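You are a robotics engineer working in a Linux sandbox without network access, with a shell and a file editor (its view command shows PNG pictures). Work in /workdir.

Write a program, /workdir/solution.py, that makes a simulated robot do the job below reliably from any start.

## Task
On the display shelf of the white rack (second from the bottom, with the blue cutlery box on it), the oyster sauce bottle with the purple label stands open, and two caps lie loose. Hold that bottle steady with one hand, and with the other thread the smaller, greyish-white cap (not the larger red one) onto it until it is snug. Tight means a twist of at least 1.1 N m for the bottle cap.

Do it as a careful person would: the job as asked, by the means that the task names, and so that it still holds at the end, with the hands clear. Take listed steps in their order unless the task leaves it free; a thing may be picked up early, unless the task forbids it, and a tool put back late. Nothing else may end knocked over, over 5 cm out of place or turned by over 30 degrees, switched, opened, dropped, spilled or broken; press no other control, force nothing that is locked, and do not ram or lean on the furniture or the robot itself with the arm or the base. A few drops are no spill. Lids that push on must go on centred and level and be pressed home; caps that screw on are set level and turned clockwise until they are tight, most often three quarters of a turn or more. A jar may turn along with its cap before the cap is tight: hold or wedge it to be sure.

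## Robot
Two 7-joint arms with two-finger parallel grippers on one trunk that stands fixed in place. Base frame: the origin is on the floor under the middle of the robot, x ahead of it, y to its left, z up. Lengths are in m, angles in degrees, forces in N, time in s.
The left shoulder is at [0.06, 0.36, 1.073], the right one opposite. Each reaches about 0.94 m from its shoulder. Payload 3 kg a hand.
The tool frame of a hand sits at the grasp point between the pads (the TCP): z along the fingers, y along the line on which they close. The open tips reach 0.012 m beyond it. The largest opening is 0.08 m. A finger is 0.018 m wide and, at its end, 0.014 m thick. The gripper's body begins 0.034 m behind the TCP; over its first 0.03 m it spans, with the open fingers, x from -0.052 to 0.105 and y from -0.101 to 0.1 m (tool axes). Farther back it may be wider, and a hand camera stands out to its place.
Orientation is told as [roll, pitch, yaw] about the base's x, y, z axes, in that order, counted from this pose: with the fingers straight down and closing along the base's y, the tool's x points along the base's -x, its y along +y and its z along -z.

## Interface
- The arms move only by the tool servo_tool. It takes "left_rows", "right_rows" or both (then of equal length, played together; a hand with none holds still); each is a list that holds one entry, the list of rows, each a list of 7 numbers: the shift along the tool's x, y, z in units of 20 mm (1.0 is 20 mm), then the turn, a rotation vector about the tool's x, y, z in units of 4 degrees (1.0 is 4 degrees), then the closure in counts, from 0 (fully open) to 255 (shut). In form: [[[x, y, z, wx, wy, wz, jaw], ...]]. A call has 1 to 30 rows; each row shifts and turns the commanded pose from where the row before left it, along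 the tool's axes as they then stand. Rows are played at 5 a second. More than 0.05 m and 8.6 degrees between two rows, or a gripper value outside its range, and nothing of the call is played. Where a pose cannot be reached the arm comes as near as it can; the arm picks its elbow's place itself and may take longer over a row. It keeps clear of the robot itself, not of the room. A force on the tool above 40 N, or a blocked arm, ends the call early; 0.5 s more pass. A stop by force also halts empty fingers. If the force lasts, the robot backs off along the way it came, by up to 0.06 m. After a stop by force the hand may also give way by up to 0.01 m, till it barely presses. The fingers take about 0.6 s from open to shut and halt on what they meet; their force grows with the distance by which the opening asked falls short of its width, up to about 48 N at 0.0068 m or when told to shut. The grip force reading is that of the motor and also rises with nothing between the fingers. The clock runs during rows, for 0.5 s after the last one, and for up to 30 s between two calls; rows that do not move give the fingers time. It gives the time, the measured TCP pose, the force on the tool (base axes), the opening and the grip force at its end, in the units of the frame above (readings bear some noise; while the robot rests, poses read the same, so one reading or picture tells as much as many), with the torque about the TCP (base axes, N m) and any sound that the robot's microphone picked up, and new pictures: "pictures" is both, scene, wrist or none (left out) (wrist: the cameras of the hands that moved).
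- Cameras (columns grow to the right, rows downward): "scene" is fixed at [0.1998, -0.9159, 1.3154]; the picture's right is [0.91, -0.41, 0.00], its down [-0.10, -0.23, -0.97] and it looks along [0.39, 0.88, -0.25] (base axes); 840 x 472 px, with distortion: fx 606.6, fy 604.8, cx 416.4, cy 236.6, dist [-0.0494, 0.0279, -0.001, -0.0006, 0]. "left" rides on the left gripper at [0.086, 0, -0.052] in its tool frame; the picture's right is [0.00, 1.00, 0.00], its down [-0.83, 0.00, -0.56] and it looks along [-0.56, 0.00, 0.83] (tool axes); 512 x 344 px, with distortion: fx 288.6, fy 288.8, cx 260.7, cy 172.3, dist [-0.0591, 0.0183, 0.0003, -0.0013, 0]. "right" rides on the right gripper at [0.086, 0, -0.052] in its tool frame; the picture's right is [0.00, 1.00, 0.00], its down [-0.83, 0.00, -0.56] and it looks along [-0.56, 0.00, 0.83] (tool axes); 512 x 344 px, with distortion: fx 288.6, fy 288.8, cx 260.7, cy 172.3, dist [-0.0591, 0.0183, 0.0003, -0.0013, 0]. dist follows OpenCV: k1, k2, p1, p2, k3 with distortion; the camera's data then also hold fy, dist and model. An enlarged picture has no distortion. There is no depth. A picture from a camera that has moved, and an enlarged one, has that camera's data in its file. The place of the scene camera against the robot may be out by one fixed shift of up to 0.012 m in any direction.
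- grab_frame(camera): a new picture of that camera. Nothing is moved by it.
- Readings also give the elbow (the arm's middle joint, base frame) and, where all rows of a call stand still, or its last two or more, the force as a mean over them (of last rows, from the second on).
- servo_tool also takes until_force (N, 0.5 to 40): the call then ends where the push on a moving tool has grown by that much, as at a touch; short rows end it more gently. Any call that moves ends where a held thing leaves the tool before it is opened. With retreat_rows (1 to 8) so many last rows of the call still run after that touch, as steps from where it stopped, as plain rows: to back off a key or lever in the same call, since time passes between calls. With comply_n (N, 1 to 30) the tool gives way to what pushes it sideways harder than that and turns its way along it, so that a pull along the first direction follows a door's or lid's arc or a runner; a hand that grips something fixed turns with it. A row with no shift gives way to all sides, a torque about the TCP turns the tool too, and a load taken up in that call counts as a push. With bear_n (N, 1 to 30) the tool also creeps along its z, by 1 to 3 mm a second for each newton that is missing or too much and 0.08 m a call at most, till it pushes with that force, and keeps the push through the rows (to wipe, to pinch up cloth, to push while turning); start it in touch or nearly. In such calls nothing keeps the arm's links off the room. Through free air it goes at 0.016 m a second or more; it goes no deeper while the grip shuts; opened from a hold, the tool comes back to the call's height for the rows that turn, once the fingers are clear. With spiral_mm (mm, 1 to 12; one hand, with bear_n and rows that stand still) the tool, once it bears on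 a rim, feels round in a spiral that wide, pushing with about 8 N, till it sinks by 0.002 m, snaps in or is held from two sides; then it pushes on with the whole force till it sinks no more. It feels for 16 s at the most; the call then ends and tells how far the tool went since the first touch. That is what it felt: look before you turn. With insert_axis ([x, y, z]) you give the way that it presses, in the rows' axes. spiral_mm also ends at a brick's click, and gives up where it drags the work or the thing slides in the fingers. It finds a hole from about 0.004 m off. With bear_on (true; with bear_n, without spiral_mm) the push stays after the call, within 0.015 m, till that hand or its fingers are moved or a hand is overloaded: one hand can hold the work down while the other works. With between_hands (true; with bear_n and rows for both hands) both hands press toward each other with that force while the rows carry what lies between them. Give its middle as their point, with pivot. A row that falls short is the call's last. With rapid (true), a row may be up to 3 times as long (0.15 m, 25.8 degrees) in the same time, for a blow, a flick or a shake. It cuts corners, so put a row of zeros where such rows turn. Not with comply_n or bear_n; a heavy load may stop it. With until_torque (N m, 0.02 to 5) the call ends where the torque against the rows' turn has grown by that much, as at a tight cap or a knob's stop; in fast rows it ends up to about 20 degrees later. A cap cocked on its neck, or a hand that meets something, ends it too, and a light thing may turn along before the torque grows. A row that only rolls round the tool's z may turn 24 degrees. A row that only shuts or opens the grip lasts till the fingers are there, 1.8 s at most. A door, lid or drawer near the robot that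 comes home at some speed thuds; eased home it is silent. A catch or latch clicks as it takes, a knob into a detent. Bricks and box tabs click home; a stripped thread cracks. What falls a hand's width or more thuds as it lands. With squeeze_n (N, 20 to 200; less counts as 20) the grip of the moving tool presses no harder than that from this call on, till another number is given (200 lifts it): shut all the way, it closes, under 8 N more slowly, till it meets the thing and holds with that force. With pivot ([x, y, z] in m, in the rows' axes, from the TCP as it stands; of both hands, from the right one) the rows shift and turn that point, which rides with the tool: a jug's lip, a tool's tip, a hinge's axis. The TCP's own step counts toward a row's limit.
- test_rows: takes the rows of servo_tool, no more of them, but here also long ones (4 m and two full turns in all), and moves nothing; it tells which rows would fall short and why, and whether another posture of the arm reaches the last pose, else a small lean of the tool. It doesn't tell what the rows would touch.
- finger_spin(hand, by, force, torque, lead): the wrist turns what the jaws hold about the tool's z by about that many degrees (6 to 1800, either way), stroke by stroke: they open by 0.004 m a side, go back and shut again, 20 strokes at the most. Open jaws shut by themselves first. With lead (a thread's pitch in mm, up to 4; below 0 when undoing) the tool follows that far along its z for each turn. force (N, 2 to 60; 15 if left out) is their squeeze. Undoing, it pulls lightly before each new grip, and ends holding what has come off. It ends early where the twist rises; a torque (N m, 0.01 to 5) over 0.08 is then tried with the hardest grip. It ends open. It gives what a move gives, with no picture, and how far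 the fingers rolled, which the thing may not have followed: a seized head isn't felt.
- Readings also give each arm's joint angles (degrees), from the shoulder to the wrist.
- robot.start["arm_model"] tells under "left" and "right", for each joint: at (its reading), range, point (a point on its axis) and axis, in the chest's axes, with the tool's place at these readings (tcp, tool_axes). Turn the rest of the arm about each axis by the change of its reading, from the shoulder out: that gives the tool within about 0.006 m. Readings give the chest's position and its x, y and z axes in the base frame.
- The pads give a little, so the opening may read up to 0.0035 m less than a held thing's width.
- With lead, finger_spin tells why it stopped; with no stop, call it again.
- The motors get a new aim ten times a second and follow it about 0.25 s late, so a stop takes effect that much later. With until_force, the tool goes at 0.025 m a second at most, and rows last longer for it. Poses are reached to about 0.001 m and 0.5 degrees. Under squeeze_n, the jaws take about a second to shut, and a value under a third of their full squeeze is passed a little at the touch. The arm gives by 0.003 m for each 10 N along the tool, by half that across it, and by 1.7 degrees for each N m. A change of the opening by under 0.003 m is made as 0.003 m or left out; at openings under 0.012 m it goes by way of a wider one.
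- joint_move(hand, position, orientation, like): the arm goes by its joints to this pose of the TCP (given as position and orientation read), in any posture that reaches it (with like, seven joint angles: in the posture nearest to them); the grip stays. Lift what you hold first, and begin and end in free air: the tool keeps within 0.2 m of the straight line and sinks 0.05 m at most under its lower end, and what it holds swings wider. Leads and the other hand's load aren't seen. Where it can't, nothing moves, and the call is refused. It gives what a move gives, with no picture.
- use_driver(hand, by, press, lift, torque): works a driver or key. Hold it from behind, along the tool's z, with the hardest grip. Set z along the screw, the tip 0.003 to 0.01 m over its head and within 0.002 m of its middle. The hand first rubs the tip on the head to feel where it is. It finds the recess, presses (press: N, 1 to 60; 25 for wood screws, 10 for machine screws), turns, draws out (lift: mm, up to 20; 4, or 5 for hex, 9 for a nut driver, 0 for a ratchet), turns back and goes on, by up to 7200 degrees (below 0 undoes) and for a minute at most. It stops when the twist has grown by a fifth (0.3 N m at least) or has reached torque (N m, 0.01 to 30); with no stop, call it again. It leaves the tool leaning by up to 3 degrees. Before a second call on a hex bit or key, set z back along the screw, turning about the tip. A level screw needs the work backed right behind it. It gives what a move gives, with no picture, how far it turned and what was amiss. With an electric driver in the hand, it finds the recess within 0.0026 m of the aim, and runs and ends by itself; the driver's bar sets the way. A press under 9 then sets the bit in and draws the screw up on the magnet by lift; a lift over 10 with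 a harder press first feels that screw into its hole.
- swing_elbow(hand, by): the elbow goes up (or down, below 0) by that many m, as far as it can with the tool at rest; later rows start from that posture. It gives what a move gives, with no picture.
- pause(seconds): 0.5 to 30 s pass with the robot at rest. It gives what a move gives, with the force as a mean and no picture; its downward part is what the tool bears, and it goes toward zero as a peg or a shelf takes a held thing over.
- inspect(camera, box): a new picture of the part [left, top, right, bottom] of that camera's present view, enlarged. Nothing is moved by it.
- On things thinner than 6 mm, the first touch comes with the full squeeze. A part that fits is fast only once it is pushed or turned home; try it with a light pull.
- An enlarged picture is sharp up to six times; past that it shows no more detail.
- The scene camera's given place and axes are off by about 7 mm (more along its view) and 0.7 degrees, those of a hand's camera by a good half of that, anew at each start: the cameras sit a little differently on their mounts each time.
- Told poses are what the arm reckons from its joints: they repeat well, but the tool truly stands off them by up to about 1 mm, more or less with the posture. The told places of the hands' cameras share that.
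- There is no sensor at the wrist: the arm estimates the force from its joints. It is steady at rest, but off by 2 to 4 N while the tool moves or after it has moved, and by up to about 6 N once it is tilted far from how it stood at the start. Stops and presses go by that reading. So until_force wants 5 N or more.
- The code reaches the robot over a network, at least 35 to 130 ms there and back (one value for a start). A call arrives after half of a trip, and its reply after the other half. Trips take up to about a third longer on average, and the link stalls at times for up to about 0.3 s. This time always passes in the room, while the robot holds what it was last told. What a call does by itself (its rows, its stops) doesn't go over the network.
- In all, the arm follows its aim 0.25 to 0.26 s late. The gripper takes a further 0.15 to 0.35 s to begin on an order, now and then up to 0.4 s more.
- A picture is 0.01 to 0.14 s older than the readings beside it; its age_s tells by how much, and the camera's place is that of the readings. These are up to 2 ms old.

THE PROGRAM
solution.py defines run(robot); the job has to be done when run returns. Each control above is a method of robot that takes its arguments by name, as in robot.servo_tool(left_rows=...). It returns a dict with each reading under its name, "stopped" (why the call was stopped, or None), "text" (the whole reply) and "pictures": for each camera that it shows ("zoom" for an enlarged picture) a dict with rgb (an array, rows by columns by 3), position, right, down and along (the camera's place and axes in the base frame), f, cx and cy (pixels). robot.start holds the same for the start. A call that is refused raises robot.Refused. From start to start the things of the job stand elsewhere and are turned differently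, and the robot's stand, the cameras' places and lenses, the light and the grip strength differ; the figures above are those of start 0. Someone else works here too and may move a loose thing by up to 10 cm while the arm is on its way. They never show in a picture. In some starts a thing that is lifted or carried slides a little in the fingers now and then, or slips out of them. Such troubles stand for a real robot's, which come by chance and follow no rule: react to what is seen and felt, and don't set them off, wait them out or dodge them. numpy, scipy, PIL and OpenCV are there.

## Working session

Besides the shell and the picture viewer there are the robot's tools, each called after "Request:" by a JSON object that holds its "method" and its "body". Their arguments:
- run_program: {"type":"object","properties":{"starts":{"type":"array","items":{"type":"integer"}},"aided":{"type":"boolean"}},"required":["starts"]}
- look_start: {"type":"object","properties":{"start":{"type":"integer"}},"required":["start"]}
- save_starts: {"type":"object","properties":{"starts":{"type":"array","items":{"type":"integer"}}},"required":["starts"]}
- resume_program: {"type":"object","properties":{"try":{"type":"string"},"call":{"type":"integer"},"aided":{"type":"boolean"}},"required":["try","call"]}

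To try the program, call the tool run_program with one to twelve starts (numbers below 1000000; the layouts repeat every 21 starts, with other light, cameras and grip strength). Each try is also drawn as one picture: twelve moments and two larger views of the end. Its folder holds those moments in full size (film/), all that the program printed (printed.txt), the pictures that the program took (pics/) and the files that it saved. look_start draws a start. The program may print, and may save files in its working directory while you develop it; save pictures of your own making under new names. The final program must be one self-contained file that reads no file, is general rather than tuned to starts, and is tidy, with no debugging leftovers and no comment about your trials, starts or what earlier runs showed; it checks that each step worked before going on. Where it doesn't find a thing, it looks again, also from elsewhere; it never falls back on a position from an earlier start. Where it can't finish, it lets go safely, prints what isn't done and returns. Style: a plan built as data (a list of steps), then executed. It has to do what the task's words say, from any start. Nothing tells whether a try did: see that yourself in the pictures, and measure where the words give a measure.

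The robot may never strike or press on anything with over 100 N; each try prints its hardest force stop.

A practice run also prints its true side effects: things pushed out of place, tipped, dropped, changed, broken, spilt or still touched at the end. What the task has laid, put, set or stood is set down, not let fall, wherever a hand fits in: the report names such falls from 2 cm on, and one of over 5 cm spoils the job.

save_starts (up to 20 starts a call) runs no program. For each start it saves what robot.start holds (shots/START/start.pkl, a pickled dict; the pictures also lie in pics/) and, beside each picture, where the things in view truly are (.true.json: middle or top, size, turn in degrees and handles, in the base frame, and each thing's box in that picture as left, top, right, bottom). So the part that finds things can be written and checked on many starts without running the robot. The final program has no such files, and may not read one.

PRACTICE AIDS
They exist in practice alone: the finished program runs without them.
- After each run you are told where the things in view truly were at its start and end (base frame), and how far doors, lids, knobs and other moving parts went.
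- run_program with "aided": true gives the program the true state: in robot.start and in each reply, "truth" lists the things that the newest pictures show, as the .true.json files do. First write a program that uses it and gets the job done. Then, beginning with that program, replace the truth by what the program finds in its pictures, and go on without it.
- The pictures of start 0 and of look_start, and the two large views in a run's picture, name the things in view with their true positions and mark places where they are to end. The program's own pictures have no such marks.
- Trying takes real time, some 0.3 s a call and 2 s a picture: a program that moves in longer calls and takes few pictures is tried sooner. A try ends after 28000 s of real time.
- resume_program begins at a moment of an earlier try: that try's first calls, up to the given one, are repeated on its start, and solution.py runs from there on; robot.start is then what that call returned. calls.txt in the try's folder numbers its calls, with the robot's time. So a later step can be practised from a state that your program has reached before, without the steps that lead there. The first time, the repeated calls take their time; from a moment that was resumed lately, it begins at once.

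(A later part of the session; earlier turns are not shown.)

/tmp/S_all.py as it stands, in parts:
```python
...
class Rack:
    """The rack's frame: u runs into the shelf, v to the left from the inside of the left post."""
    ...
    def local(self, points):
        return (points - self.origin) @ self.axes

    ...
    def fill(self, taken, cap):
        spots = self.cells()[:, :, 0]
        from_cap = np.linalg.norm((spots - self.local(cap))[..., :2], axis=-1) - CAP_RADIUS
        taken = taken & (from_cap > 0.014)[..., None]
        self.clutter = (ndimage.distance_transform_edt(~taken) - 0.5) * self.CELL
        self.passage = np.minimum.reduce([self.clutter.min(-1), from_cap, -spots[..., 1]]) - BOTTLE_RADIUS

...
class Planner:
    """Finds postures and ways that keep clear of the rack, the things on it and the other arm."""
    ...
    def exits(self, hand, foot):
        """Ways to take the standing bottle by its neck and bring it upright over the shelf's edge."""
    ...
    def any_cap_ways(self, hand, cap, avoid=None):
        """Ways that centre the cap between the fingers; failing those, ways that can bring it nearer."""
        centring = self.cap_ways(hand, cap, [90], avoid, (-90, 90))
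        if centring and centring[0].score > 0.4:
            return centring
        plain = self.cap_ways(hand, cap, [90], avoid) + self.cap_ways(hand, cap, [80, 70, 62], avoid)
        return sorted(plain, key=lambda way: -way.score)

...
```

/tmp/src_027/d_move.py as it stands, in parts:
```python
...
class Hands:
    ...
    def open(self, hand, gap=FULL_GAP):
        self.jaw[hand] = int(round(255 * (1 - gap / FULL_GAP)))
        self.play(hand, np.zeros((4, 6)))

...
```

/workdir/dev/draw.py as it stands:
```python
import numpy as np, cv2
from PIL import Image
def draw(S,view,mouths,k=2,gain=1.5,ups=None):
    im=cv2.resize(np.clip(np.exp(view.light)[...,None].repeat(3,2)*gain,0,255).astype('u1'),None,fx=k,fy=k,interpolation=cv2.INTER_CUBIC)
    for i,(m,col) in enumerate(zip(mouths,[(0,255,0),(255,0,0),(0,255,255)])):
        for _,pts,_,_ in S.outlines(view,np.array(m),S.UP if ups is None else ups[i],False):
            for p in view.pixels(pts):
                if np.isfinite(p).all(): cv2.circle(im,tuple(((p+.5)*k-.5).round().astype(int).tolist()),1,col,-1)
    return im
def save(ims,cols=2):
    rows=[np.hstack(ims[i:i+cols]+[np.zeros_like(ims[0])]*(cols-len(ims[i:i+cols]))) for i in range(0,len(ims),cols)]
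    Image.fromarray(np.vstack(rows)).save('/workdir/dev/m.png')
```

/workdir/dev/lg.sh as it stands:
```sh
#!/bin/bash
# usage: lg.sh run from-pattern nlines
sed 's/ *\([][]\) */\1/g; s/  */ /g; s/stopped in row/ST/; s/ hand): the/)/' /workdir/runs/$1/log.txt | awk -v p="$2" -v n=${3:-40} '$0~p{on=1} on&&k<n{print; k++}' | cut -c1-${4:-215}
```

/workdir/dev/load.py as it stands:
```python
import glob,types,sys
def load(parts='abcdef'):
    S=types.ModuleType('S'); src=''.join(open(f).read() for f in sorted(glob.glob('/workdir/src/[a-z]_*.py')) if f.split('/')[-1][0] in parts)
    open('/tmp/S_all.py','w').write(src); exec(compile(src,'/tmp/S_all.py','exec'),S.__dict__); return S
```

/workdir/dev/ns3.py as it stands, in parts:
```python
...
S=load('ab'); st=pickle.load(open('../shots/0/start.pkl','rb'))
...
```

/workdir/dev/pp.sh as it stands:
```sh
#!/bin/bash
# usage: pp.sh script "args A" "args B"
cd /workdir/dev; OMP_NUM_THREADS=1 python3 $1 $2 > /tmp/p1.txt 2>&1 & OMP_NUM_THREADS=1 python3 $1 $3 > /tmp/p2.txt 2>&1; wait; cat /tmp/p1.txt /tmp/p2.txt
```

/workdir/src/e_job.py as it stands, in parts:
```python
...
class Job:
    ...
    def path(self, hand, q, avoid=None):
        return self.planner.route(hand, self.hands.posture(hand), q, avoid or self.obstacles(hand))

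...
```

Request:
{"method": "run_program", "body": {"starts": [102,77,78,82,71,72], "aided": true}}

```text
start 102: the program ran to its end; ended at 426 s after 279 calls; force stops 0; side effects: none; picture: runs/030_start102/film.png
truly, at the start (base frame, m): oyster sauce bottle middle [0.872, -0.081, 0.89], turned -180.0 degrees; magnetic price tag middle [0.497, -0.19, 1.215], turned -90.0 degrees; magnetic price tag middle [0.497, -0.308, 1.215], turned -90.0 degrees; magnetic price tag middle [0.497, 0.164, 1.215], turned -90.0 degrees; msg seasoning jar middle [0.583, -0.308, 1.307], turned -85.0 degrees; magnetic price tag middle [0.497, 0.282, 1.215], turned -90.0 degrees; oyster sauce bottle middle [0.583, -0.071, 1.326], turned -89.0 degrees; magnetic price tag middle [0.497, -0.426, 1.215], turned -90.0 degrees; sugar jar middle [0.698, -0.188, 1.283], turned -90.0 degrees; bottle cap middle [0.583, -0.071, 1.413], turned -89.0 degrees; rice vinegar bottle middle [0.584, 0.16, 1.357], turned -77.0 degrees; jar lid middle [0.698, -0.188, 1.324], turned -90.0 degrees; oyster sauce bottle middle [0.586, 0.042, 1.326], turned -100.0 degrees; magnetic price tag middle [0.497, 0.4, 1.215], turned -90.0 degrees; dark soy sauce bottle middle [0.588, 0.284, 1.357], turned -89.0 degrees; bottle cap middle [0.586, 0.042, 1.413], turned -100.0 degrees
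truly, at the end (base frame, m): oyster sauce bottle middle [0.87, -0.083, 0.89], turned 170.0 degrees; magnetic price tag middle [0.497, 0.202, 0.772], turned -90.0 degrees; display cutlery box lid middle [0.686, 0.425, 0.868], turned to -0.0 degrees (shut 0.0, open 110.0); cutlery box middle [0.686, 0.426, 0.831], turned -86.0 degrees; dark soy sauce bottle middle [0.588, 0.284, 1.357], turned -89.0 degrees; light soy sauce bottle middle [0.585, 0.396, 1.357], turned -77.0 degrees; rice vinegar bottle middle [0.584, 0.16, 1.357], turned -77.0 degrees
truly, parts that move: display cutlery box lid turns from 0 (shut) to 110 (open) degrees: -0 at the start, -0 to -0 on the way, -0 at the end; display carton flap turns from 0 (shut) to 170 (open) degrees: -0 at the start, -0 to -0 on the way, -0 at the end
The cap is tight and the bottle stands in its place.

start 77: the program ran to its end; ended at 505 s after 315 calls; force stops 0; side effects: none; picture: runs/030_start77/film.png
truly, at the start (base frame, m): oyster sauce bottle middle [0.819, -0.136, 0.89], turned 176.0 degrees; magnetic price tag middle [0.447, 0.114, 1.215], turned -90.0 degrees; magnetic price tag middle [0.447, -0.054, 1.215], turned -90.0 degrees; magnetic price tag middle [0.447, 0.232, 1.215], turned -90.0 degrees; magnetic price tag middle [0.447, -0.476, 1.215], turned -90.0 degrees; rice vinegar bottle middle [0.534, 0.11, 1.357], turned -77.0 degrees; oyster sauce bottle middle [0.536, -0.008, 1.326], turned -100.0 degrees; magnetic price tag middle [0.447, 0.35, 1.215], turned -90.0 degrees; dark soy sauce bottle middle [0.538, 0.235, 1.357], turned -89.0 degrees; oyster sauce bottle middle [0.533, -0.121, 1.326], turned -89.0 degrees; magnetic price tag middle [0.447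, -0.24, 1.215], turned -90.0 degrees; rice vinegar bottle middle [0.642, 0.111, 1.357], turned -87.0 degrees; display carton flap middle [0.703, -0.565, 1.034], turned to -0.0 degrees (shut 0.0, open 170.0); sugar jar middle [0.539, -0.241, 1.283], turned -88.0 degrees; magnetic price tag middle [0.447, 0.152, 0.772], turned -90.0 degrees; bottle cap middle [0.57, 0.13, 0.807], turned -90.0 degrees
truly, at the end (base frame, m): oyster sauce bottle middle [0.824, -0.141, 0.89], turned 174.0 degrees; magnetic price tag middle [0.447, 0.35, 1.215], turned -90.0 degrees; magnetic price tag middle [0.447, 0.232, 1.215], turned -90.0 degrees; magnetic price tag middle [0.447, 0.114, 1.215], turned -90.0 degrees; dark soy sauce bottle middle [0.538, 0.235, 1.357], turned -89.0 degrees; display cutlery box lid middle [0.636, 0.376, 0.868], turned to -0.0 degrees (shut 0.0, open 110.0); magnetic price tag middle [0.447, 0.152, 0.772], turned -90.0 degrees; cutlery box middle [0.636, 0.376, 0.831], turned -85.0 degrees; rice vinegar bottle middle [0.534, 0.11, 1.357], turned -77.0 degrees; magnetic price tag middle [0.447, -0.054, 1.215], turned -90.0 degrees; oyster sauce bottle middle [0.536, -0.008, 1.326], turned -100.0 degrees
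truly, parts that move: display carton flap turns from 0 (shut) to 170 (open) degrees: -0 at the start, -0 to -0 on the way, -0 at the end; display cutlery box lid turns from 0 (shut) to 110 (open) degrees: -0 at the start, -0 to -0 on the way, -0 at the end
Could not bring the arms into place: no way was found to bring the bottle out
The cap is tight and the bottle stands in its place.

start 78: the program ran to its end; ended at 612 s after 401 calls; force stops 0; side effects: none; picture: runs/030_start78/film.png
truly, at the start (base frame, m): oyster sauce bottle middle [0.792, -0.066, 0.89], turned -53.0 degrees; magnetic price tag middle [0.447, 0.15, 1.215], turned -90.0 degrees; magnetic price tag middle [0.447, -0.254, 1.215], turned -90.0 degrees; magnetic price tag middle [0.447, 0.032, 1.215], turned -90.0 degrees; light soy sauce bottle middle [0.535, 0.146, 1.357], turned -77.0 degrees; oyster sauce bottle middle [0.536, -0.208, 1.326], turned -100.0 degrees; dark soy sauce bottle middle [0.538, 0.035, 1.357], turned -89.0 degrees; magnetic price tag middle [0.447, -0.44, 1.215], turned -90.0 degrees; oyster sauce bottle middle [0.533, -0.321, 1.326], turned -89.0 degrees; light soy sauce bottle middle [0.646, 0.153, 1.357], turned -93.0 degrees; oyster sauce bottle middle [0.645, -0.204, 1.326], turned -90.0 degrees; rice vinegar bottle middle [0.642, -0.089, 1.357], turned -87.0 degrees; jar lid middle [0.52, -0.35, 0.81], turned -90.0 degrees; magnetic price tag middle [0.447, -0.332, 0.762], turned -90.0 degrees; magnetic price tag middle [0.447, -0.048, 0.772], turned -90.0 degrees; display cutlery box lid middle [0.636, 0.176, 0.868], turned to -0.0 degrees (shut 0.0, open 110.0)
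truly, at the end (base frame, m): oyster sauce bottle middle [0.796, -0.063, 0.89], turned -57.0 degrees; magnetic price tag middle [0.447, -0.048, 0.772], turned -90.0 degrees; magnetic price tag middle [0.447, -0.332, 0.762], turned -90.0 degrees; jar lid middle [0.52, -0.35, 0.81], turned -90.0 degrees; magnetic price tag middle [0.447, -0.254, 1.215], turned -90.0 degrees; magnetic price tag middle [0.447, -0.086, 1.215], turned -90.0 degrees; light soy sauce bottle middle [0.683, -0.284, 0.831], turned 150.0 degrees; jar lid middle [0.6, -0.476, 0.888], turned -92.0 degrees; magnetic price tag middle [0.447, -0.44, 1.215], turned -90.0 degrees; sugar jar middle [0.6, -0.476, 0.847], turned -92.0 degrees; bottle cap middle [0.739, -0.186, 0.831], turned 150.0 degrees; oyster sauce bottle middle [0.536, -0.208, 1.326], turned -100.0 degrees; display cutlery box lid middle [0.636, 0.176, 0.868], turned to -0.0 degrees (shut 0.0, open 110.0); cutlery box middle [0.636, 0.176, 0.831], turned -85.0 degrees; oyster sauce bottle middle [0.533, -0.321, 1.326], turned -89.0 degrees; rice vinegar bottle middle [0.534, -0.09, 1.357], turned -77.0 degrees
truly, parts that move: display cutlery box lid turns from 0 (shut) to 110 (open) degrees: -0 at the start, -0 to -0 on the way, -0 at the end; display carton flap turns from 0 (shut) to 170 (open) degrees: -0 at the start, -0 to -0 on the way, -0 at the end
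The cap is tight and the bottle stands in its place.

start 82: the program ran to its end; ended at 485 s after 314 calls; force stops 0; side effects: none; picture: runs/030_start82/film.png
truly, at the start (base frame, m): oyster sauce bottle middle [0.934, -0.132, 0.89], turned 59.0 degrees; magnetic price tag middle [0.547, 0.15, 1.215], turned -90.0 degrees; magnetic price tag middle [0.547, -0.254, 1.215], turned -90.0 degrees; magnetic price tag middle [0.547, 0.032, 1.215], turned -90.0 degrees; magnetic price tag middle [0.547, -0.44, 1.215], turned -90.0 degrees; magnetic price tag middle [0.547, -0.086, 1.215], turned -90.0 degrees; oyster sauce bottle middle [0.633, -0.321, 1.326], turned -89.0 degrees; oyster sauce bottle middle [0.636, -0.208, 1.326], turned -100.0 degrees; sugar jar middle [0.638, -0.441, 1.283], turned -88.0 degrees; magnetic price tag middle [0.547, -0.558, 1.215], turned -90.0 degrees; oyster sauce bottle middle [0.745, -0.204, 1.326], turned -90.0 degrees; sugar jar middle [0.748, -0.438, 1.283], turned -90.0 degrees; display cutlery box lid middle [0.736, 0.175, 0.868], turned to -0.0 degrees (shut 0.0, open 110.0); cutlery box middle [0.736, 0.176, 0.831], turned -86.0 degrees
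truly, at the end (base frame, m): oyster sauce bottle middle [0.934, -0.131, 0.89], turned 66.0 degrees; display cutlery box lid middle [0.736, 0.175, 0.868], turned to -0.0 degrees (shut 0.0, open 110.0); cutlery box middle [0.736, 0.176, 0.831], turned -86.0 degrees; magnetic price tag middle [0.547, -0.048, 0.772], turned -90.0 degrees
truly, parts that move: display cutlery box lid turns from 0 (shut) to 110 (open) degrees: -0 at the start, -0 to -0 on the way, -0 at the end; display carton flap turns from 0 (shut) to 170 (open) degrees: -0 at the start, -0 to -0 on the way, -0 at the end
The cap is tight and the bottle stands in its place.

start 71: the program ran to its end; ended at 475 s after 319 calls; force stops 0; side effects: none; picture: runs/030_start71/film.png
truly, at the start (base frame, m): oyster sauce bottle middle [0.954, 0.135, 0.89], turned -125.0 degrees; magnetic price tag middle [0.597, -0.104, 1.215], turned -90.0 degrees; magnetic price tag middle [0.597, -0.29, 1.215], turned -90.0 degrees; light soy sauce bottle middle [0.685, 0.296, 1.357], turned -77.0 degrees; oyster sauce bottle middle [0.683, -0.171, 1.326], turned -89.0 degrees; magnetic price tag middle [0.597, 0.064, 1.215], turned -90.0 degrees; dark soy sauce bottle middle [0.688, 0.184, 1.357], turned -89.0 degrees; light soy sauce bottle middle [0.796, 0.303, 1.357], turned -93.0 degrees; bottle cap middle [0.683, -0.171, 1.413], turned -89.0 degrees; jar lid middle [0.67, -0.2, 0.81], turned -90.0 degrees; jar lid middle [0.75, -0.326, 0.888], turned -92.0 degrees; jar lid middle [0.758, -0.399, 0.932], turned -104.0 degrees; rice vinegar bottle middle [0.684, 0.06, 1.357], turned -77.0 degrees; magnetic price tag middle [0.597, -0.182, 0.762], turned -90.0 degrees;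 dark soy sauce bottle middle [0.795, 0.179, 1.357], turned -92.0 degrees; sugar jar middle [0.75, -0.326, 0.847], turned -92.0 degrees
truly, at the end (base frame, m): oyster sauce bottle middle [0.957, 0.111, 0.89], turned -130.0 degrees; magnetic price tag middle [0.597, 0.102, 0.772], turned -90.0 degrees; magnetic price tag middle [0.597, -0.182, 0.762], turned -90.0 degrees; magnetic price tag middle [0.597, 0.064, 1.215], turned -90.0 degrees; jar lid middle [0.67, -0.2, 0.81], turned -90.0 degrees; magnetic price tag middle [0.597, 0.182, 1.215], turned -90.0 degrees; magnetic price tag middle [0.597, -0.104, 1.215], turned -90.0 degrees; magnetic price tag middle [0.597, 0.3, 1.215], turned -90.0 degrees; jar lid middle [0.75, -0.326, 0.888], turned -92.0 degrees; sugar jar middle [0.75, -0.326, 0.847], turned -92.0 degrees; display cutlery box lid middle [0.786, 0.325, 0.868], turned to -0.0 degrees (shut 0.0, open 110.0); oyster sauce bottle middle [0.686, -0.058, 1.326], turned -100.0 degrees; light soy sauce bottle middle [0.833, -0.134, 0.831], turned 150.0 degrees; rice vinegar bottle middle [0.684, 0.06, 1.357], turned -77.0 degrees; magnetic price tag middle [0.597, -0.29, 1.215], turned -90.0 degrees; cutlery box middle [0.786, 0.326, 0.831], turned -86.0 degrees
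truly, parts that move: display cutlery box lid turns from 0 (shut) to 110 (open) degrees: -0 at the start, -0 to -0 on the way, -0 at the end; stock carton flap turns from 0 (shut) to 170 (open) degrees: -0 at the start, -0 to -0 on the way, -0 at the end; display carton flap turns from 0 (shut) to 170 (open) degrees: -0 at the start, -0 to -0 on the way, -0 at the end
The cap is tight and the bottle stands in its place.

start 72: the program ran to its end; ended at 440 s after 297 calls; force stops 0; side effects: none; picture: runs/030_start72/film.png
truly, at the start (base frame, m): oyster sauce bottle middle [0.868, -0.533, 0.89], turned 93.0 degrees; magnetic price tag middle [0.692, -0.223, 1.215], turned -135.0 degrees; magnetic price tag middle [0.359, -0.556, 1.215], turned -135.0 degrees; magnetic price tag middle [0.609, -0.306, 1.215], turned -135.0 degrees; magnetic price tag middle [0.776, -0.139, 1.215], turned -135.0 degrees; magnetic price tag middle [0.275, -0.64, 1.215], turned -135.0 degrees; sugar jar middle [0.423, -0.622, 1.283], turned -133.0 degrees; oyster sauce bottle middle [0.586, -0.455, 1.326], turned -145.0 degrees; dark soy sauce bottle middle [0.758, -0.285, 1.357], turned -134.0 degrees; rice vinegar bottle middle [0.668, -0.37, 1.357], turned -122.0 degrees; light soy sauce bottle middle [0.836, -0.204, 1.357], turned -122.0 degrees; msg seasoning jar middle [0.336, -0.7, 1.307], turned -130.0 degrees; jar lid middle [0.474, -0.544, 0.81], turned -135.0 degrees; magnetic price tag middle [0.435, -0.48, 0.762], turned -135.0 degrees; jar lid middle [0.441, -0.69, 0.888], turned -137.0 degrees; magnetic price tag middle [0.636, -0.279, 0.772], turned -135.0 degrees
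truly, at the end (base frame, m): oyster sauce bottle middle [0.866, -0.545, 0.89], turned 81.0 degrees; magnetic price tag middle [0.776, -0.139, 1.215], turned -135.0 degrees; magnetic price tag middle [0.692, -0.223, 1.215], turned -135.0 degrees; magnetic price tag middle [0.609, -0.306, 1.215], turned -135.0 degrees; light soy sauce bottle middle [0.836, -0.204, 1.357], turned -122.0 degrees; dark soy sauce bottle middle [0.758, -0.285, 1.357], turned -134.0 degrees; magnetic price tag middle [0.636, -0.279, 0.772], turned -135.0 degrees; rice vinegar bottle middle [0.668, -0.37, 1.357], turned -122.0 degrees
truly, parts that move: display cutlery box lid turns from 0 (shut) to 110 (open) degrees: -0 at the start, -0 to -0 on the way, -0 at the end; display carton flap turns from 0 (shut) to 170 (open) degrees: -0 at the start, -0 to -0 on the way, -0 at the end
The cap is tight and the bottle stands in its place.
```

```bash
cd /workdir; python3 dev/moved.py '030*'; for r in runs/030*; do echo $r; grep -E "TROUBLE|team|steer|foot|landing" $r/log.txt | sed 's/  */ /g' | tr '\n' ';' | cut -c1-900; echo; grep twist $r/log.txt | awk '{printf "%s ",$2}' | cut -c1-400; echo; done
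```

```text
030_start102 
030_start71 
030_start72 slide b 69 -3mm; slide b 70 -2mm
030_start77 slide b 131 -13mm; slide b 135 -3mm
030_start78 
030_start82 
runs/030_start102
 rack -0.25 [0.498 0.465 0. ] foot [ 0.8686 -0.084 0.8 ] cap [0.6198 0.1793 0.8 ]; team right 0.50 [0.3 0.3 0.84] carry 0.50 dip 30 legs 11 entry 0.69 hold 1.12; foot [ 0.8702 -0.08 0.8 ]; steer right 0.42 (9 poses); steer right 0.42 (8 poses); steer right 0.42 (7 poses); landing 4.0 at [0. 0.]; steer right 0.45 (9 poses); steer right 0.42 (8 poses); steer right 0.42 (7 poses); steer right 0.43 (6 poses); steer right 0.43 (5 poses); steer right 0.43 (4 poses); steer right 0.46 (3 poses);

-0.00 0.38 0.29 0.49 0.56 0.79 1.06 1.18 1.24 1.31 1.18 0.90 0.74 0.71 0.04 0.99 1.13 0.86 0.77 0.80 0.88 1.12 1.02 0.98 0.86 0.83 0.74 0.96 -0.07 0.97 1.12 0.95 0.87 0.69 0.81 1.10 1.01 0.97 0.89 0.68 0.60 0.85 -0.08 0.88 1.19 0.91 0.79 0.91 0.92 1.00 1.09 0.99 1.00 0.93 0.58 0.92 

runs/030_start71
 rack 0.0 [0.598 0.3625 0. ] foot [0.9533 0.1347 0.8 ] cap [0.722 0.0795 0.8 ]; team left 0.70 [0.45 0. 0.84] carry 0.70 dip 0 legs 9 entry 0.90 hold 1.15; foot [0.9508 0.1338 0.8 ]; landing 16.1 at [0. 0.]; landing 16.6 at [4.5 0. ]; landing 16.1 at [-4.5 0. ]; landing 16.1 at [0. 0.]; landing 15.8 at [-1.3 0. ]; landing 6.6 at [1.3 0. ];

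0.00 0.83 0.96 1.09 1.14 1.06 0.80 0.78 0.86 1.20 1.18 1.23 1.38 1.14 0.04 0.63 0.70 0.99 1.02 0.87 0.80 0.73 0.50 0.76 1.14 0.99 0.94 0.83 0.02 0.77 0.54 0.89 1.05 0.90 0.75 0.77 0.60 0.72 1.19 1.13 0.98 0.85 0.13 0.78 0.83 0.97 1.08 0.85 0.73 0.70 0.49 0.55 1.07 1.19 0.94 0.72 -0.07 0.81 0.67 0.98 1.06 0.85 0.83 0.68 0.55 0.57 1.07 1.16 0.87 0.76 

runs/030_start72
 rack -45.0 [0.642 0.5225 0. ] foot [ 0.8659 -0.5304 0.8 ] cap [ 0.7046 -0.3787 0.8 ]; team right 0.57 [0.6 0. 0.92] carry 0.57 dip 30 legs 7 entry 0.77 hold 1.15; foot [ 0.8684 -0.5333 0.8 ]; landing 16.9 at [0. 0.]; landing 17.3 at [4.5 0. ]; landing 17.2 at [-4.5 0. ]; landing 17.3 at [0. 0.]; landing 17.6 at [-1.3 0. ]; landing 17.4 at [1.3 0. ]; landing 17.7 at [-0.65 1.1 ]; landing 17.9 at [-0.65 -1.1 ]; landing 8.5 at [0. 0.];

0.35 0.80 1.06 1.18 0.62 1.05 1.11 0.97 1.04 1.33 1.27 1.36 1.42 1.28 0.29 1.09 1.06 1.14 1.29 1.39 1.45 1.40 1.11 0.97 1.15 1.40 1.56 0.88 0.12 1.16 1.23 1.04 1.26 1.50 1.24 1.27 0.77 0.94 1.16 0.66 0.82 0.74 

runs/030_start77
 rack 0.0 [0.444 0.4125 0. ] foot [ 0.8162 -0.1383 0.8 ] cap [0.568 0.1295 0.8 ];!! TROUBLE no way was found to bring the bottle out; rack 0.0 [0.446 0.415 0. ] foot [ 0.8181 -0.1384 0.8 ] cap [0.567 0.129 0.8 ]; team right 0.23 [0.3 0.3 0.92] carry 0.23 dip 30 legs 10 entry 0.27 hold 0.61; steer right 0.30 (18 poses); steer right 0.42 (1 poses); steer right 0.38 (1 poses); steer right 0.43 (1 poses); steer right 0.50 (1 poses); steer right 0.37 (1 poses); foot [ 0.8176 -0.1375 0.8 ]; steer right 0.31 (8 poses); steer right 0.30 (7 poses); steer right 0.32 (6 poses); steer right 0.40 (5 poses); steer right 0.39 (4 poses); steer right 0.39 (3 poses); steer right 0.35 (2 poses); steer right 0.38 (1 poses); steer right 0.29 (1 poses); landing 7.6 at [0. 0.];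 landing 17.1 at [4.5 0. ]; landing 16.9 at [-4.5 0. ]; landing 7.2 at [0. 0.]; steer right 0.29 (8 poses); steer right 0.20 (7 poses);

-0.08 0.65 0.82 0.68 0.74 0.87 0.91 1.09 1.10 1.18 1.06 1.16 0.72 0.65 -0.01 0.85 0.90 1.11 1.10 1.02 0.85 0.74 0.73 1.11 1.24 0.90 0.75 0.78 

runs/030_start78
 rack -0.25 [0.448 0.2175 0. ] foot [ 0.7934 -0.0644 0.8 ] cap [ 0.5687 -0.068 0.8 ]; team left 0.46 [ 0.3 -0.3 0.92] carry 0.46 dip 30 legs 9 entry 0.59 hold 0.97; foot [ 0.7911 -0.0649 0.8 ]; steer left 0.48 (2 poses); steer left 0.35 (1 poses); steer left 0.09 (4 poses); steer left 0.50 (3 poses); landing 5.3 at [0. 0.]; landing 14.5 at [4.5 0. ]; landing 15.0 at [-4.5 0. ]; landing 14.9 at [0. 0.]; landing 14.8 at [-1.3 0. ]; landing 14.4 at [1.3 0. ]; landing 14.7 at [-0.65 1.1 ]; landing 14.9 at [-0.65 -1.1 ]; landing 14.6 at [0. 0.]; landing 14.9 at [0.65 1.1 ]; landing 5.1 at [ 0.65 -1.1 ];

-0.01 0.65 0.70 0.86 1.13 1.02 0.91 0.83 0.64 0.49 0.78 1.05 1.15 1.00 -0.07 0.68 0.67 0.64 0.76 0.95 0.82 0.88 0.67 0.46 0.62 1.02 1.18 0.80 -0.09 0.78 0.66 0.64 0.65 0.91 0.93 0.75 0.62 0.47 0.51 0.89 1.11 0.80 

runs/030_start82
 rack 0.5 [0.546 0.21 0. ] foot [ 0.9326 -0.1319 0.8 ] cap [ 0.6677 -0.0732 0.8 ]; team right 0.54 [0.35 0.2 0.92] carry 0.54 dip 30 legs 13 entry 0.70 hold 0.75; foot [ 0.9346 -0.1311 0.8 ]; steer right 0.43 (2 poses); landing 16.9 at [0. 0.]; landing 16.9 at [4.5 0. ]; landing 17.1 at [-4.5 0. ]; landing 17.6 at [0. 0.]; landing 18.0 at [-1.3 0. ]; landing 17.6 at [1.3 0. ]; landing 8.3 at [-0.65 1.1 ]; steer right 0.38 (10 poses); steer right 0.41 (3 poses); steer right 0.40 (2 poses);

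0.13 0.91 0.86 0.83 0.74 0.87 1.04 1.12 1.12 1.19 1.23 0.95 0.84 0.63 0.06 1.01 1.12 1.02 0.99 0.91 0.81 0.75 1.10 1.28 1.04 0.99 0.79 0.87 0.05 1.01 1.19 0.97 0.99 0.93 0.76 0.73 1.27 1.48 
```

```bash
cd /workdir; dev/lg.sh 030_start71 "== stand the bottle back" 30 200
```

```text
== stand the bottle back
305 t448 servo l[0.5073 0.0124 0.9905]gap 0.0371/0.0800 g46 F[0.7 -0.3 0.]Tz 0.11/0.05 q7 -18 sc 1.65 b ([0.512, 0.011, 0.906], -142.0, 1) c ([0.511, 0.012, 0.993], -134.0, 1) 
306 t450 servo l[0.5854 0.1222 0.9886]gap 0.0371/0.0800 g46 F[1.1 0.7 0.]Tz 0.01/0.09 q7 -15 sc 2.24 b ([0.59, 0.121, 0.905], -133.0, 1) c ([0.589, 0.123, 0.992], -125.0, 1) 
307 t452 servo l[0.6997 0.1793 0.9895]gap 0.0371/0.0800 g46 F[-0.8 -0.9 -0.5]Tz 0.09/0.03 q7 -3 sc 1.13 b ([0.705, 0.178, 0.906], -134.0, 2) c ([0.703, 0.18, 0.993], -126.0, 2) 
308 t455 servo l[0.7995 0.1057 0.9889]gap 0.0371/0.0800 g46 F[1.8 -0.4 -0.5]Tz 0.17/-0.06 q7 -15 sc 1.42 b ([0.805, 0.105, 0.905], -129.0, 2) c ([0.803, 0.106, 0.992], -120.0, 2) 
309 t456 servo l[0.8658 0.0584 0.9889]gap 0.0371/0.0800 g46 F[-0.3 0.5 -0.3]Tz 0.09/-0.04 q7 -27 sc 1.42 b ([0.871, 0.058, 0.905], -129.0, 1) c ([0.869, 0.059, 0.992], -121.0, 1) 
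310 t458 servo l[0.9039 0.1253 0.9902]gap 0.0371/0.0800 g46 F[0.9 -1.1 -0.5]Tz 0.19/-0.05 q7 -26 sc 0.85 b ([0.909, 0.124, 0.906], -127.0, 1) c ([0.908, 0.126, 0.993], -119.0, 1) 
311 t459 servo l[0.9469 0.1338 0.9882]gap 0.0371/0.0800 g46 F[2.1 0.2 -0.1]Tz 0.04/-0.04 q7 -36 sc 0.61 b ([0.952, 0.133, 0.905], -127.0, 1) c ([0.951, 0.134, 0.992], -119.0, 1) 
312 t462 servo l{'until_force': 8}[0.9478 0.1342 0.9748]gap 0.0371/0.0800 g46 F[0.8 0.5 0.]Tz 0.14/-0.07 q7 -36 sc 0.75 b ([0.953, 0.134, 0.891], -127.0, 1) c ([0.951, 0.135, 0.978], -119.0, 1) ST 13 
313 t464 servo l[0.9477 0.1338 0.9749]gap 0.0371/0.0800 g46 F[0.9 -0.1 2.5]Tz 0.11/-0.06 q7 -36 sc 0.77 b ([0.953, 0.133, 0.891], -126.0, 1) c ([0.951, 0.134, 0.978], -118.0, 1) 
314 t466 servo l[0.9472 0.1343 0.9728]gap 0.0400/0.0800 g0 F[0.3 -1.3 -1.4]Tz 0.23/-0.05 q7 -36 sc 0.77 b ([0.954, 0.134, 0.891], -126.0, 0) c ([0.954, 0.134, 0.978], -118.0, 0) 
315 t468 servo l[0.9472 0.1344 0.9727]gap 0.0451/0.0800 g0 F[0.5 -1. 0.]Tz 0.23/-0.05 q7 -36 sc 0.79 b ([0.955, 0.132, 0.89], -126.0, 0) c ([0.955, 0.132, 0.978], -118.0, 0) 
316 t469 servo l[0.9478 0.1336 0.9734]gap 0.0800/0.0800 g0 F[1.7 1.2 -0.9]Tz -0.09/-0.07 q7 -36 sc 0.78 b ([0.958, 0.113, 0.891], -126.0, 1) c ([0.958, 0.114, 0.978], -118.0, 1) 
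317 t471 servo l[0.8496 0.1173 0.9729]gap 0.0800/0.0800 g0 F[0.7 1.7 0.]Tz -0.04/-0.03 q7 -18 sc 1.60 b ([0.957, 0.111, 0.89], -130.0, 0) c ([0.957, 0.111, 0.977], -122.0, 0) 
318 t471 grab_ l[0.8496 0.1173 0.9729]gap 0.0800/0.0800 g0 F[0.7 1.7 0.]Tz -0.04/-0.03 q7 -18 sc 1.60 b ([0.957, 0.111, 0.89], -130.0, 0) c ([0.957, 0.111, 0.977], -122.0, 0) 
319 t475 servo l[0.5174 0.059 0.9697]gap 0.0800/0.0800 g0 F[2.4 0.1 -1.4]Tz 0.10/0.03 q7 -20 sc 1.47 b ([0.957, 0.111, 0.89], -130.0, 0) c ([0.889, -0.036, 0.831], 150.0, 90) 
 cpu 0.2
== make sure that the bottle is in its place
 find_bottle[0.9527 0.1111 0.8]
 cpu 0.1
```

```bash
cd /workdir; cat > dev/t31.py <<'E'
import sys,glob,re,numpy as np
for f in sorted(glob.glob('/workdir/runs/'+sys.argv[1]+'/log.txt')):
    L=open(f).read().split('== stand the bottle back')
    if len(L)<2: continue
    rows=[]
    for l in L[-1].split('\n'):
        m=re.match(r' *(\d+) t\d+ (\w+) (\w)(\{.*\})? \[(.*?)\] gap ([\d.]+).*F \[(.*?)\].* b \(\[(.*?)\], (.*?), (.*?)\)',l)
        if m: rows.append((m[4],np.array(m[5].split(),float),float(m[6]),np.array(m[7].split(),float),np.array(eval(m[8])),float(m[9]),float(m[10])))
    k=[i for i,r in enumerate(rows) if r[0] and 'until' in r[0]]
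    if not k: continue
    k=k[-1]; b0=rows[k][4]
    print(f.split('/')[-2][-13:],'tcpz %.4f'%rows[k][1][2],' | '.join('g%.0f d%.0f z%.0f t%.0f'%(r[2]*1000,1000*np.linalg.norm((r[4]-b0)[:2]),r[4][2]*1000-890,r[6]) for r in rows[k:k+6]))
E
python3 dev/t31.py '0[23]*'
```

```text
029_start51 tcpz 0.9756 g38 d0 z1 t3 | g38 d1 z1 t3 | g41 d2 z1 t1 | g46 d2 z1 t0 | g80 d2 z0 t0 | g80 d2 z0 t0
029_start56 tcpz 0.9741 g37 d0 z1 t3 | g37 d0 z1 t3 | g40 d1 z1 t2 | g46 d2 z1 t1 | g80 d4 z0 t0 | g80 d4 z0 t0
029_start57 tcpz 0.9718 g37 d0 z1 t2 | g37 d1 z1 t2 | g41 d1 z1 t1 | g46 d1 z0 t0 | g80 d1 z0 t0 | g80 d1 z0 t0
029_start59 tcpz 0.9743 g37 d0 z1 t2 | g37 d0 z1 t2 | g40 d2 z1 t0 | g45 d2 z0 t0 | g80 d2 z0 t0 | g80 d2 z0 t0
029_start65 tcpz 0.9763 g37 d0 z1 t0 | g37 d0 z1 t0 | g41 d0 z0 t0 | g46 d0 z0 t0 | g80 d0 z0 t0 | g80 d0 z0 t0
029_start81 tcpz 0.9778 g38 d0 z2 t4 | g38 d0 z2 t4 | g41 d0 z2 t3 | g46 d1 z1 t2 | g80 d4 z0 t0 | g80 d4 z0 t0
030_start102 tcpz 0.9775 g38 d0 z1 t1 | g38 d1 z1 t1 | g41 d1 z1 t0 | g46 d1 z0 t0 | g80 d1 z0 t0 | g80 d1 z0 t0
030_start71 tcpz 0.9748 g37 d0 z1 t1 | g37 d1 z1 t1 | g40 d1 z1 t0 | g45 d3 z0 t0 | g80 d22 z1 t1 | g80 d23 z0 t0
030_start72 tcpz 0.9761 g38 d0 z2 t5 | g38 d0 z2 t4 | g41 d2 z1 t3 | g46 d1 z1 t2 | g80 d3 z0 t0 | g80 d3 z0 t0
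030_start77 tcpz 0.9803 g37 d0 z1 t2 | g37 d1 z1 t2 | g41 d3 z0 t0 | g46 d3 z0 t0 | g79 d3 z0 t0 | g79 d3 z0 t0
030_start78 tcpz 0.9741 g37 d0 z1 t1 | g38 d0 z1 t1 | g41 d1 z0 t0 | g46 d1 z0 t0 | g80 d1 z0 t0 | g80 d1 z0 t0
030_start82 tcpz 0.9738 g38 d0 z1 t0 | g38 d1 z1 t0 | g41 d1 z0 t0 | g46 d1 z0 t0 | g80 d1 z0 t0 | g80 d1 z0 t0
```

```bash
cd /workdir/dev; cat > t32.py <<'E'
import sys,pickle,time,numpy as np
from ns3 import S,arms
np.set_printoptions(suppress=True,linewidth=220,precision=2)
def setup(f):
    d=pickle.load(open('../runs/'+f+'.pkl','rb'))
    rack=S.Rack(d['yaw'],0,0); rack.origin=d['origin']; t=np.unpackbits(d['taken'])[:np.prod(rack.GRID_SHAPE)].reshape(rack.GRID_SHAPE)>0
    rack.fill(t,d['cap']); return d,rack,t,S.Planner(arms,rack)
if __name__=='__main__':
  for f in sys.argv[1:]:
    d,rack,t,P=setup(f); foot,cap=d['foot'],d['cap']
    for h in S.OTHER:
        caps=P.any_cap_ways(h,cap); print(f,h,'caps',[('%.2f'%c.score,c.quarter) for c in caps[:2]])
        for k in range(3):
            t0=time.time(); ex=P.exits(h,foot); print('  exits',len(ex),'%.2f'%max([w.score for w in ex],default=0),ex and (ex[0].foot,ex[0].dip,'%.0f'%ex[0].yaw,len(ex[0].poses)),'%.0fs'%(time.time()-t0),flush=True)
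E
timeout 500 ./pp.sh t32.py "030_start77/survey1" "030_start77/survey2"; python3 - <<'E'
import sys; sys.path.insert(0,'/workdir/dev')
import os; os.chdir('/workdir/dev')
from t32 import *
import cv2
from draw import save
ims=[]
for f in ('030_start77/survey1','030_start77/survey2'):
    d,rack,t,P=setup(f)
    im=cv2.resize(cv2.applyColorMap((t.sum(-1)[::-1,::-1]*9).astype('u1'),cv2.COLORMAP_TURBO),None,fx=6,fy=6,interpolation=0)[...,::-1].copy()
    def px(p):
        l=(rack.local(p)-rack.GRID_LOW)/.01; return int((112-l[1])*6),int((60-l[0])*6)
    cv2.circle(im,px(d['foot']),16,(255,0,255),1); cv2.circle(im,px(d['cap']),11,(255,255,255),1)
    if f.endswith('2'):
        T=pickle.load(open('../runs/030_start77/team2.pkl','rb'))
        pts=np.array([px(p) for p,r in T.carry.poses]); cv2.polylines(im,[pts],False,(255,255,255))
    ims.append(im); print(t.sum(-1).max())
save(ims,2)
E
```

```text
030_start77/survey1 left caps [('0.82', np.int64(0)), ('0.81', np.int64(0))]
  exits 0 0.00 [] 1s
  exits 0 0.00 [] 1s
  exits 0 0.00 [] 1s
030_start77/survey1 right caps [('0.70', np.int64(90)), ('0.70', np.int64(90))]
  exits 6 0.51 (array([0.32, 0.4 , 0.82]), np.int64(30), '89', 11) 2s
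  exits 2 0.41 (array([0.38, 0.34, 0.82]), np.int64(30), '53', 11) 2s
  exits 2 0.51 (array([0.34, 0.43, 0.82]), np.int64(30), '81', 10) 2s
030_start77/survey2 left caps [('0.82', np.int64(0)), ('0.82', np.int64(0))]
  exits 0 0.00 [] 2s
  exits 0 0.00 [] 1s
  exits 0 0.00 [] 1s
030_start77/survey2 right caps [('0.76', np.int64(90)), ('0.76', np.int64(90))]
  exits 1 0.21 (array([0.35, 0.35, 0.82]), np.int64(30), '57', 11) 1s
  exits 3 0.34 (array([0.4 , 0.32, 0.82]), np.int64(30), '55', 10) 1s
  exits 4 0.38 (array([0.37, 0.36, 0.82]), np.int64(30), '69', 9) 2s
27
27
```

View /workdir/dev/m.png

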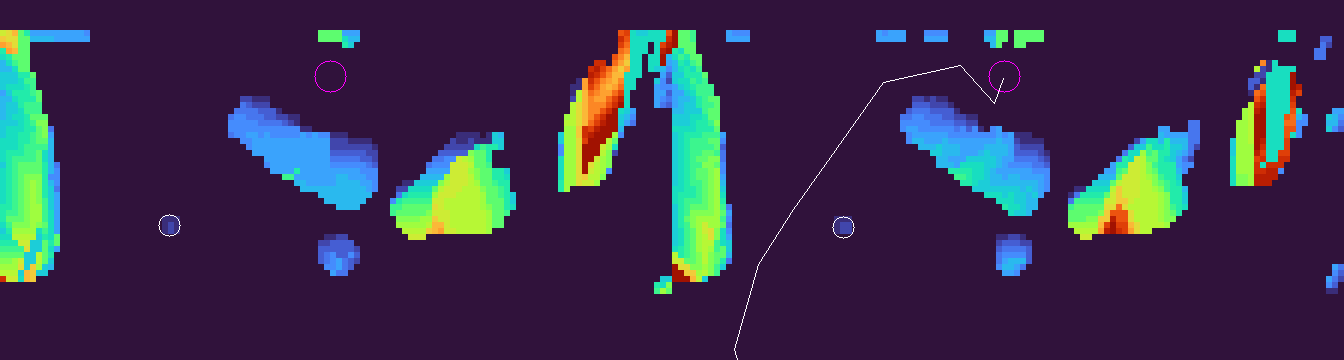

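```bash
cd /workdir; dev/lg.sh 030_start77 "== bring the bottle out" 36 190 | grep -v steer; dev/lg.sh 030_start72 "== bring the bottle out" 12 190
```

```text
== bring the bottle out
130 t216 servo r{'squeeze_n': 200}[0.8154 -0.1364 0.9727]gap 0.0322/0.0799 g45 F[-1.6 0.6 -1.1]Tz 0.00/-0.05 q7 -151 sc 0.78 b ([0.819, -0.137, 0.891], 176.0, 0) c ([0.739, 0.014, 0.831], 15
131 t218 servo r[0.8155 -0.1358 0.9859]gap 0.0312/0.0799 g44 F[-1.9 -0.9 -1.]Tz 0.18/-0.04 q7 -152 sc 0.64 b ([0.819, -0.136, 0.891], 178.0, 0) c ([0.739, 0.014, 0.831], 150.0, 90) 
132 t219 swing r{'by': -0.008232061707428073}[0.8155 -0.1358 0.9859]gap 0.0314/0.0799 g46 F[-2.3 -0.9 -0.5]Tz 0.32/-0.02 q7 -154 sc 0.62 b ([0.818, -0.136, 0.891], 178.0, 0) c ([0.739, 0.014
133 t220 servo r[0.7733 -0.1234 0.9862]gap 0.0314/0.0799 g45 F[-0.8 0.4 -4.1]Tz 0.13/-0.02 q7 -156 sc 0.58 b ([0.776, -0.124, 0.891], 178.0, 1) c ([0.739, 0.014, 0.831], 150.0, 90) 
134 t222 servo r[0.8373 -0.0657 0.9872]gap 0.0314/0.0799 g45 F[-1.6 -0.4 -3.4]Tz 0.08/-0.10 q7 -172 sc 0.22 b ([0.84, -0.066, 0.892], -166.0, 0) c ([0.739, 0.014, 0.831], 150.0, 90) 
135 t223 swing r{'by': -0.005078038969424714}[0.8369 -0.0653 0.9888]gap 0.0312/0.0799 g45 F[-0.6 0.3 0.8]Tz 0.14/-0.12 q7 -176 sc 0.33 b ([0.84, -0.065, 0.891], -166.0, 0) c ([0.739, 0.014, 
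136 t225 servo r[0.8078 0.0632 0.9888]gap 0.0312/0.0799 g45 F[-3.4 -2.9 7.1]Tz 0.21/-0.13 q7 -144 sc 0.54 b ([0.811, 0.063, 0.891], -170.0, 0) c ([0.739, 0.014, 0.831], 150.0, 90) 
137 t226 swing r{'by': 0.00810402572968938}[0.8081 0.0631 0.9889]gap 0.0312/0.0799 g45 F[-3.2 -2.8 6.7]Tz 0.21/-0.13 q7 -143 sc 0.54 b ([0.811, 0.063, 0.891], -170.0, 0) c ([0.739, 0.014, 0.
138 t228 servo r[0.6841 0.1498 0.9889]gap 0.0312/0.0799 g45 F[-0.1 -2. 7.5]Tz 0.12/-0.12 q7 -141 sc 0.51 b ([0.688, 0.15, 0.891], -165.0, 0) c ([0.57, 0.13, 0.807], -90.0, 0) 
139 t230 servo r[0.5973 0.213 0.9887]gap 0.0312/0.0799 g45 F[0.5 -0.6 10.3]Tz -0.02/-0.01 q7 -174 sc 0.90 b ([0.6, 0.214, 0.89], -139.0, 0) c ([0.57, 0.13, 0.807], -90.0, 0) 
140 t232 servo r[0.5058 0.2699 0.9886]gap 0.0312/0.0799 g46 F[1. -0.7 10.8]Tz -0.18/0.01 q7 -180 sc 0.56 b ([0.508, 0.273, 0.89], -114.0, 0) c ([0.57, 0.13, 0.807], -90.0, 0) 
141 t234 servo r[0.362 0.3118 0.9801]gap 0.0312/0.0799 g45 F[0. 0.3 -3.5]Tz -0.03/0.04 q7 -186 sc 0.40 b ([0.368, 0.316, 0.882], -108.0, 3) c ([0.57, 0.13, 0.807], -90.0, 0) 
142 t235 servo r[0.364 0.3112 0.9862]gap 0.0312/0.0799 g44 F[0.1 -0.2 -3.3]Tz -0.05/0.03 q7 -186 sc 0.34 b ([0.372, 0.316, 0.889], -108.0, 4) c ([0.57, 0.13, 0.807], -90.0, 0) 
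143 t237 servo r[0.2991 0.2968 1.0914]gap 0.0312/0.0799 g45 F[1.1 0.7 -3.8]Tz 0.01/-0.11 q7 -162 sc 0.97 b ([0.303, 0.304, 0.994], -82.0, 4) c ([0.57, 0.13, 0.807], -90.0, 0) 
 cpu 0.3
== hold the bottle steady
144 t240 servo l[0.3004 0.3035 0.9796]gap 0.0799/0.0312 g0 F[2.4 2.6 -2.4]Tz -0.01/-0.02 q7 -165 sc 0.58 b ([0.303, 0.305, 0.994], -82.0, 4) c ([0.57, 0.13, 0.807], -90.0, 0) 
145 t242 servo l{'squeeze_n': 200}[0.3004 0.3033 0.9792]gap 0.0552/0.0312 g45 F[3.3 1.3 -4.1]Tz -0.01/0.03 q7 -164 sc 0.58 b ([0.301, 0.305, 0.994], -82.0, 3) c ([0.57, 0.13, 0.807], -90.0, 
146 t244 servo r[0.2984 0.2968 1.0914]gap 0.0312/0.0552 g45 F[0. 0.5 -2.9]Tz -0.01/0.02 q7 -162 sc 0.92 b ([0.301, 0.305, 0.994], -82.0, 3) c ([0.57, 0.13, 0.807], -90.0, 0) 
147 t245 servo r[0.2986 0.297 1.0911]gap 0.0350/0.0552 g0 F[0.8 0.4 0.3]Tz 0.02/-0.06 q7 -162 sc 0.93 b ([0.3, 0.305, 0.994], -82.0, 3) c ([0.57, 0.13, 0.807], -90.0, 0) 
148 t247 servo r[0.2987 0.2971 1.091]gap 0.0401/0.0552 g0 F[0.8 0.1 0.4]Tz 0.03/-0.09 q7 -163 sc 0.91 b ([0.301, 0.305, 0.994], -82.0, 3) c ([0.57, 0.13, 0.807], -90.0, 0) 
149 t249 servo r[0.2987 0.2971 1.091]gap 0.0799/0.0552 g0 F[1. -0.1 0.6]Tz 0.05/-0.05 q7 -163 sc 0.91 b ([0.301, 0.305, 0.994], -82.0, 3) c ([0.57, 0.13, 0.807], -90.0, 0) 
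 cpu 0.0
== find the cap
150 t250 servo r[0.28 0.1983 1.0913]gap 0.0799/0.0552 g0 F[-0.2 1.1 1.]Tz -0.16/0.11 q7 -154 sc 0.18 b ([0.3, 0.305, 0.994], -82.0, 3) c ([0.57, 0.13, 0.807], -90.0, 0) 
 cpu 0.0
== bring the bottle out
 65 t101 servo r{'squeeze_n': 200}[0.8672 -0.5302 0.9725]gap 0.0322/0.0799 g36 F[-1.5 2.3 0.1]Tz -0.34/-0.57 q7 -132 sc 0.95 b ([0.868, -0.533, 0.89], 93.0, 0) c ([0.745, -0.583, 0.831], 105
 66 t102 servo r[0.8666 -0.5319 0.9856]gap 0.0322/0.0799 g36 F[-1. 2.2 -7.1]Tz -0.25/-0.59 q7 -132 sc 0.60 b ([0.868, -0.534, 0.904], 93.0, 1) c ([0.745, -0.583, 0.831], 105.0, 90) 
 67 t104 servo r[0.8362 -0.4985 0.9874]gap 0.0322/0.0799 g36 F[1.2 0.6 -4.6]Tz -0.26/-0.66 q7 -131 sc 0.59 b ([0.838, -0.501, 0.905], 93.0, 0) c ([0.745, -0.583, 0.831], 105.0, 90) 
 68 t106 servo r[0.784 -0.3555 0.9864]gap 0.0322/0.0799 g36 F[-0.1 2.7 -5.9]Tz -0.39/-0.61 q7 -132 sc 1.00 b ([0.786, -0.358, 0.904], 103.0, 0) c ([0.707, -0.382, 0.807], -135.0, 0) 
 69 t108 servo r[0.7167 -0.2708 0.9864]gap 0.0322/0.0799 g36 F[-0.1 1.5 -2.7]Tz -0.37/-0.51 q7 -141 sc 0.76 b ([0.719, -0.272, 0.901], 123.0, 1) c ([0.707, -0.382, 0.807], -135.0, 0) 
 70 t109 servo r[0.6169 -0.2244 0.9869]gap 0.0319/0.0799 g36 F[0.5 1.3 -4.9]Tz -0.24/-0.30 q7 -138 sc 1.00 b ([0.619, -0.226, 0.899], 117.0, 1) c ([0.707, -0.382, 0.807], -135.0, 0) 
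 71 t113 servo r[0.5969 0. 1.0908]gap 0.0317/0.0799 g36 F[0.3 1.8 -2.8]Tz -0.19/-0.65 q7 -157 sc 0.78 b ([0.599, -0.001, 1.002], 160.0, 1) c None 
 cpu 0.2
== hold the bottle steady
 72 t116 servo l[0.5995 0.0043 0.9798]gap 0.0799/0.0317 g0 F[-0.1 0.5 -1.2]Tz -0.47/-0.23 q7 -155 sc 1.08 b ([0.6, -0.002, 1.003], 160.0, 1) c ([0.707, -0.382, 0.807], -135.0, 0) 
 73 t118 servo l{'squeeze_n': 200}[0.5996 0.0042 0.9796]gap 0.0533/0.0319 g36 F[-0.2 0.4 -1.8]Tz -0.38/-0.27 q7 -155 sc 1.11 b ([0.601, -0.001, 1.003], 160.0, 1) c ([0.707, -0.382, 0.807], -
```

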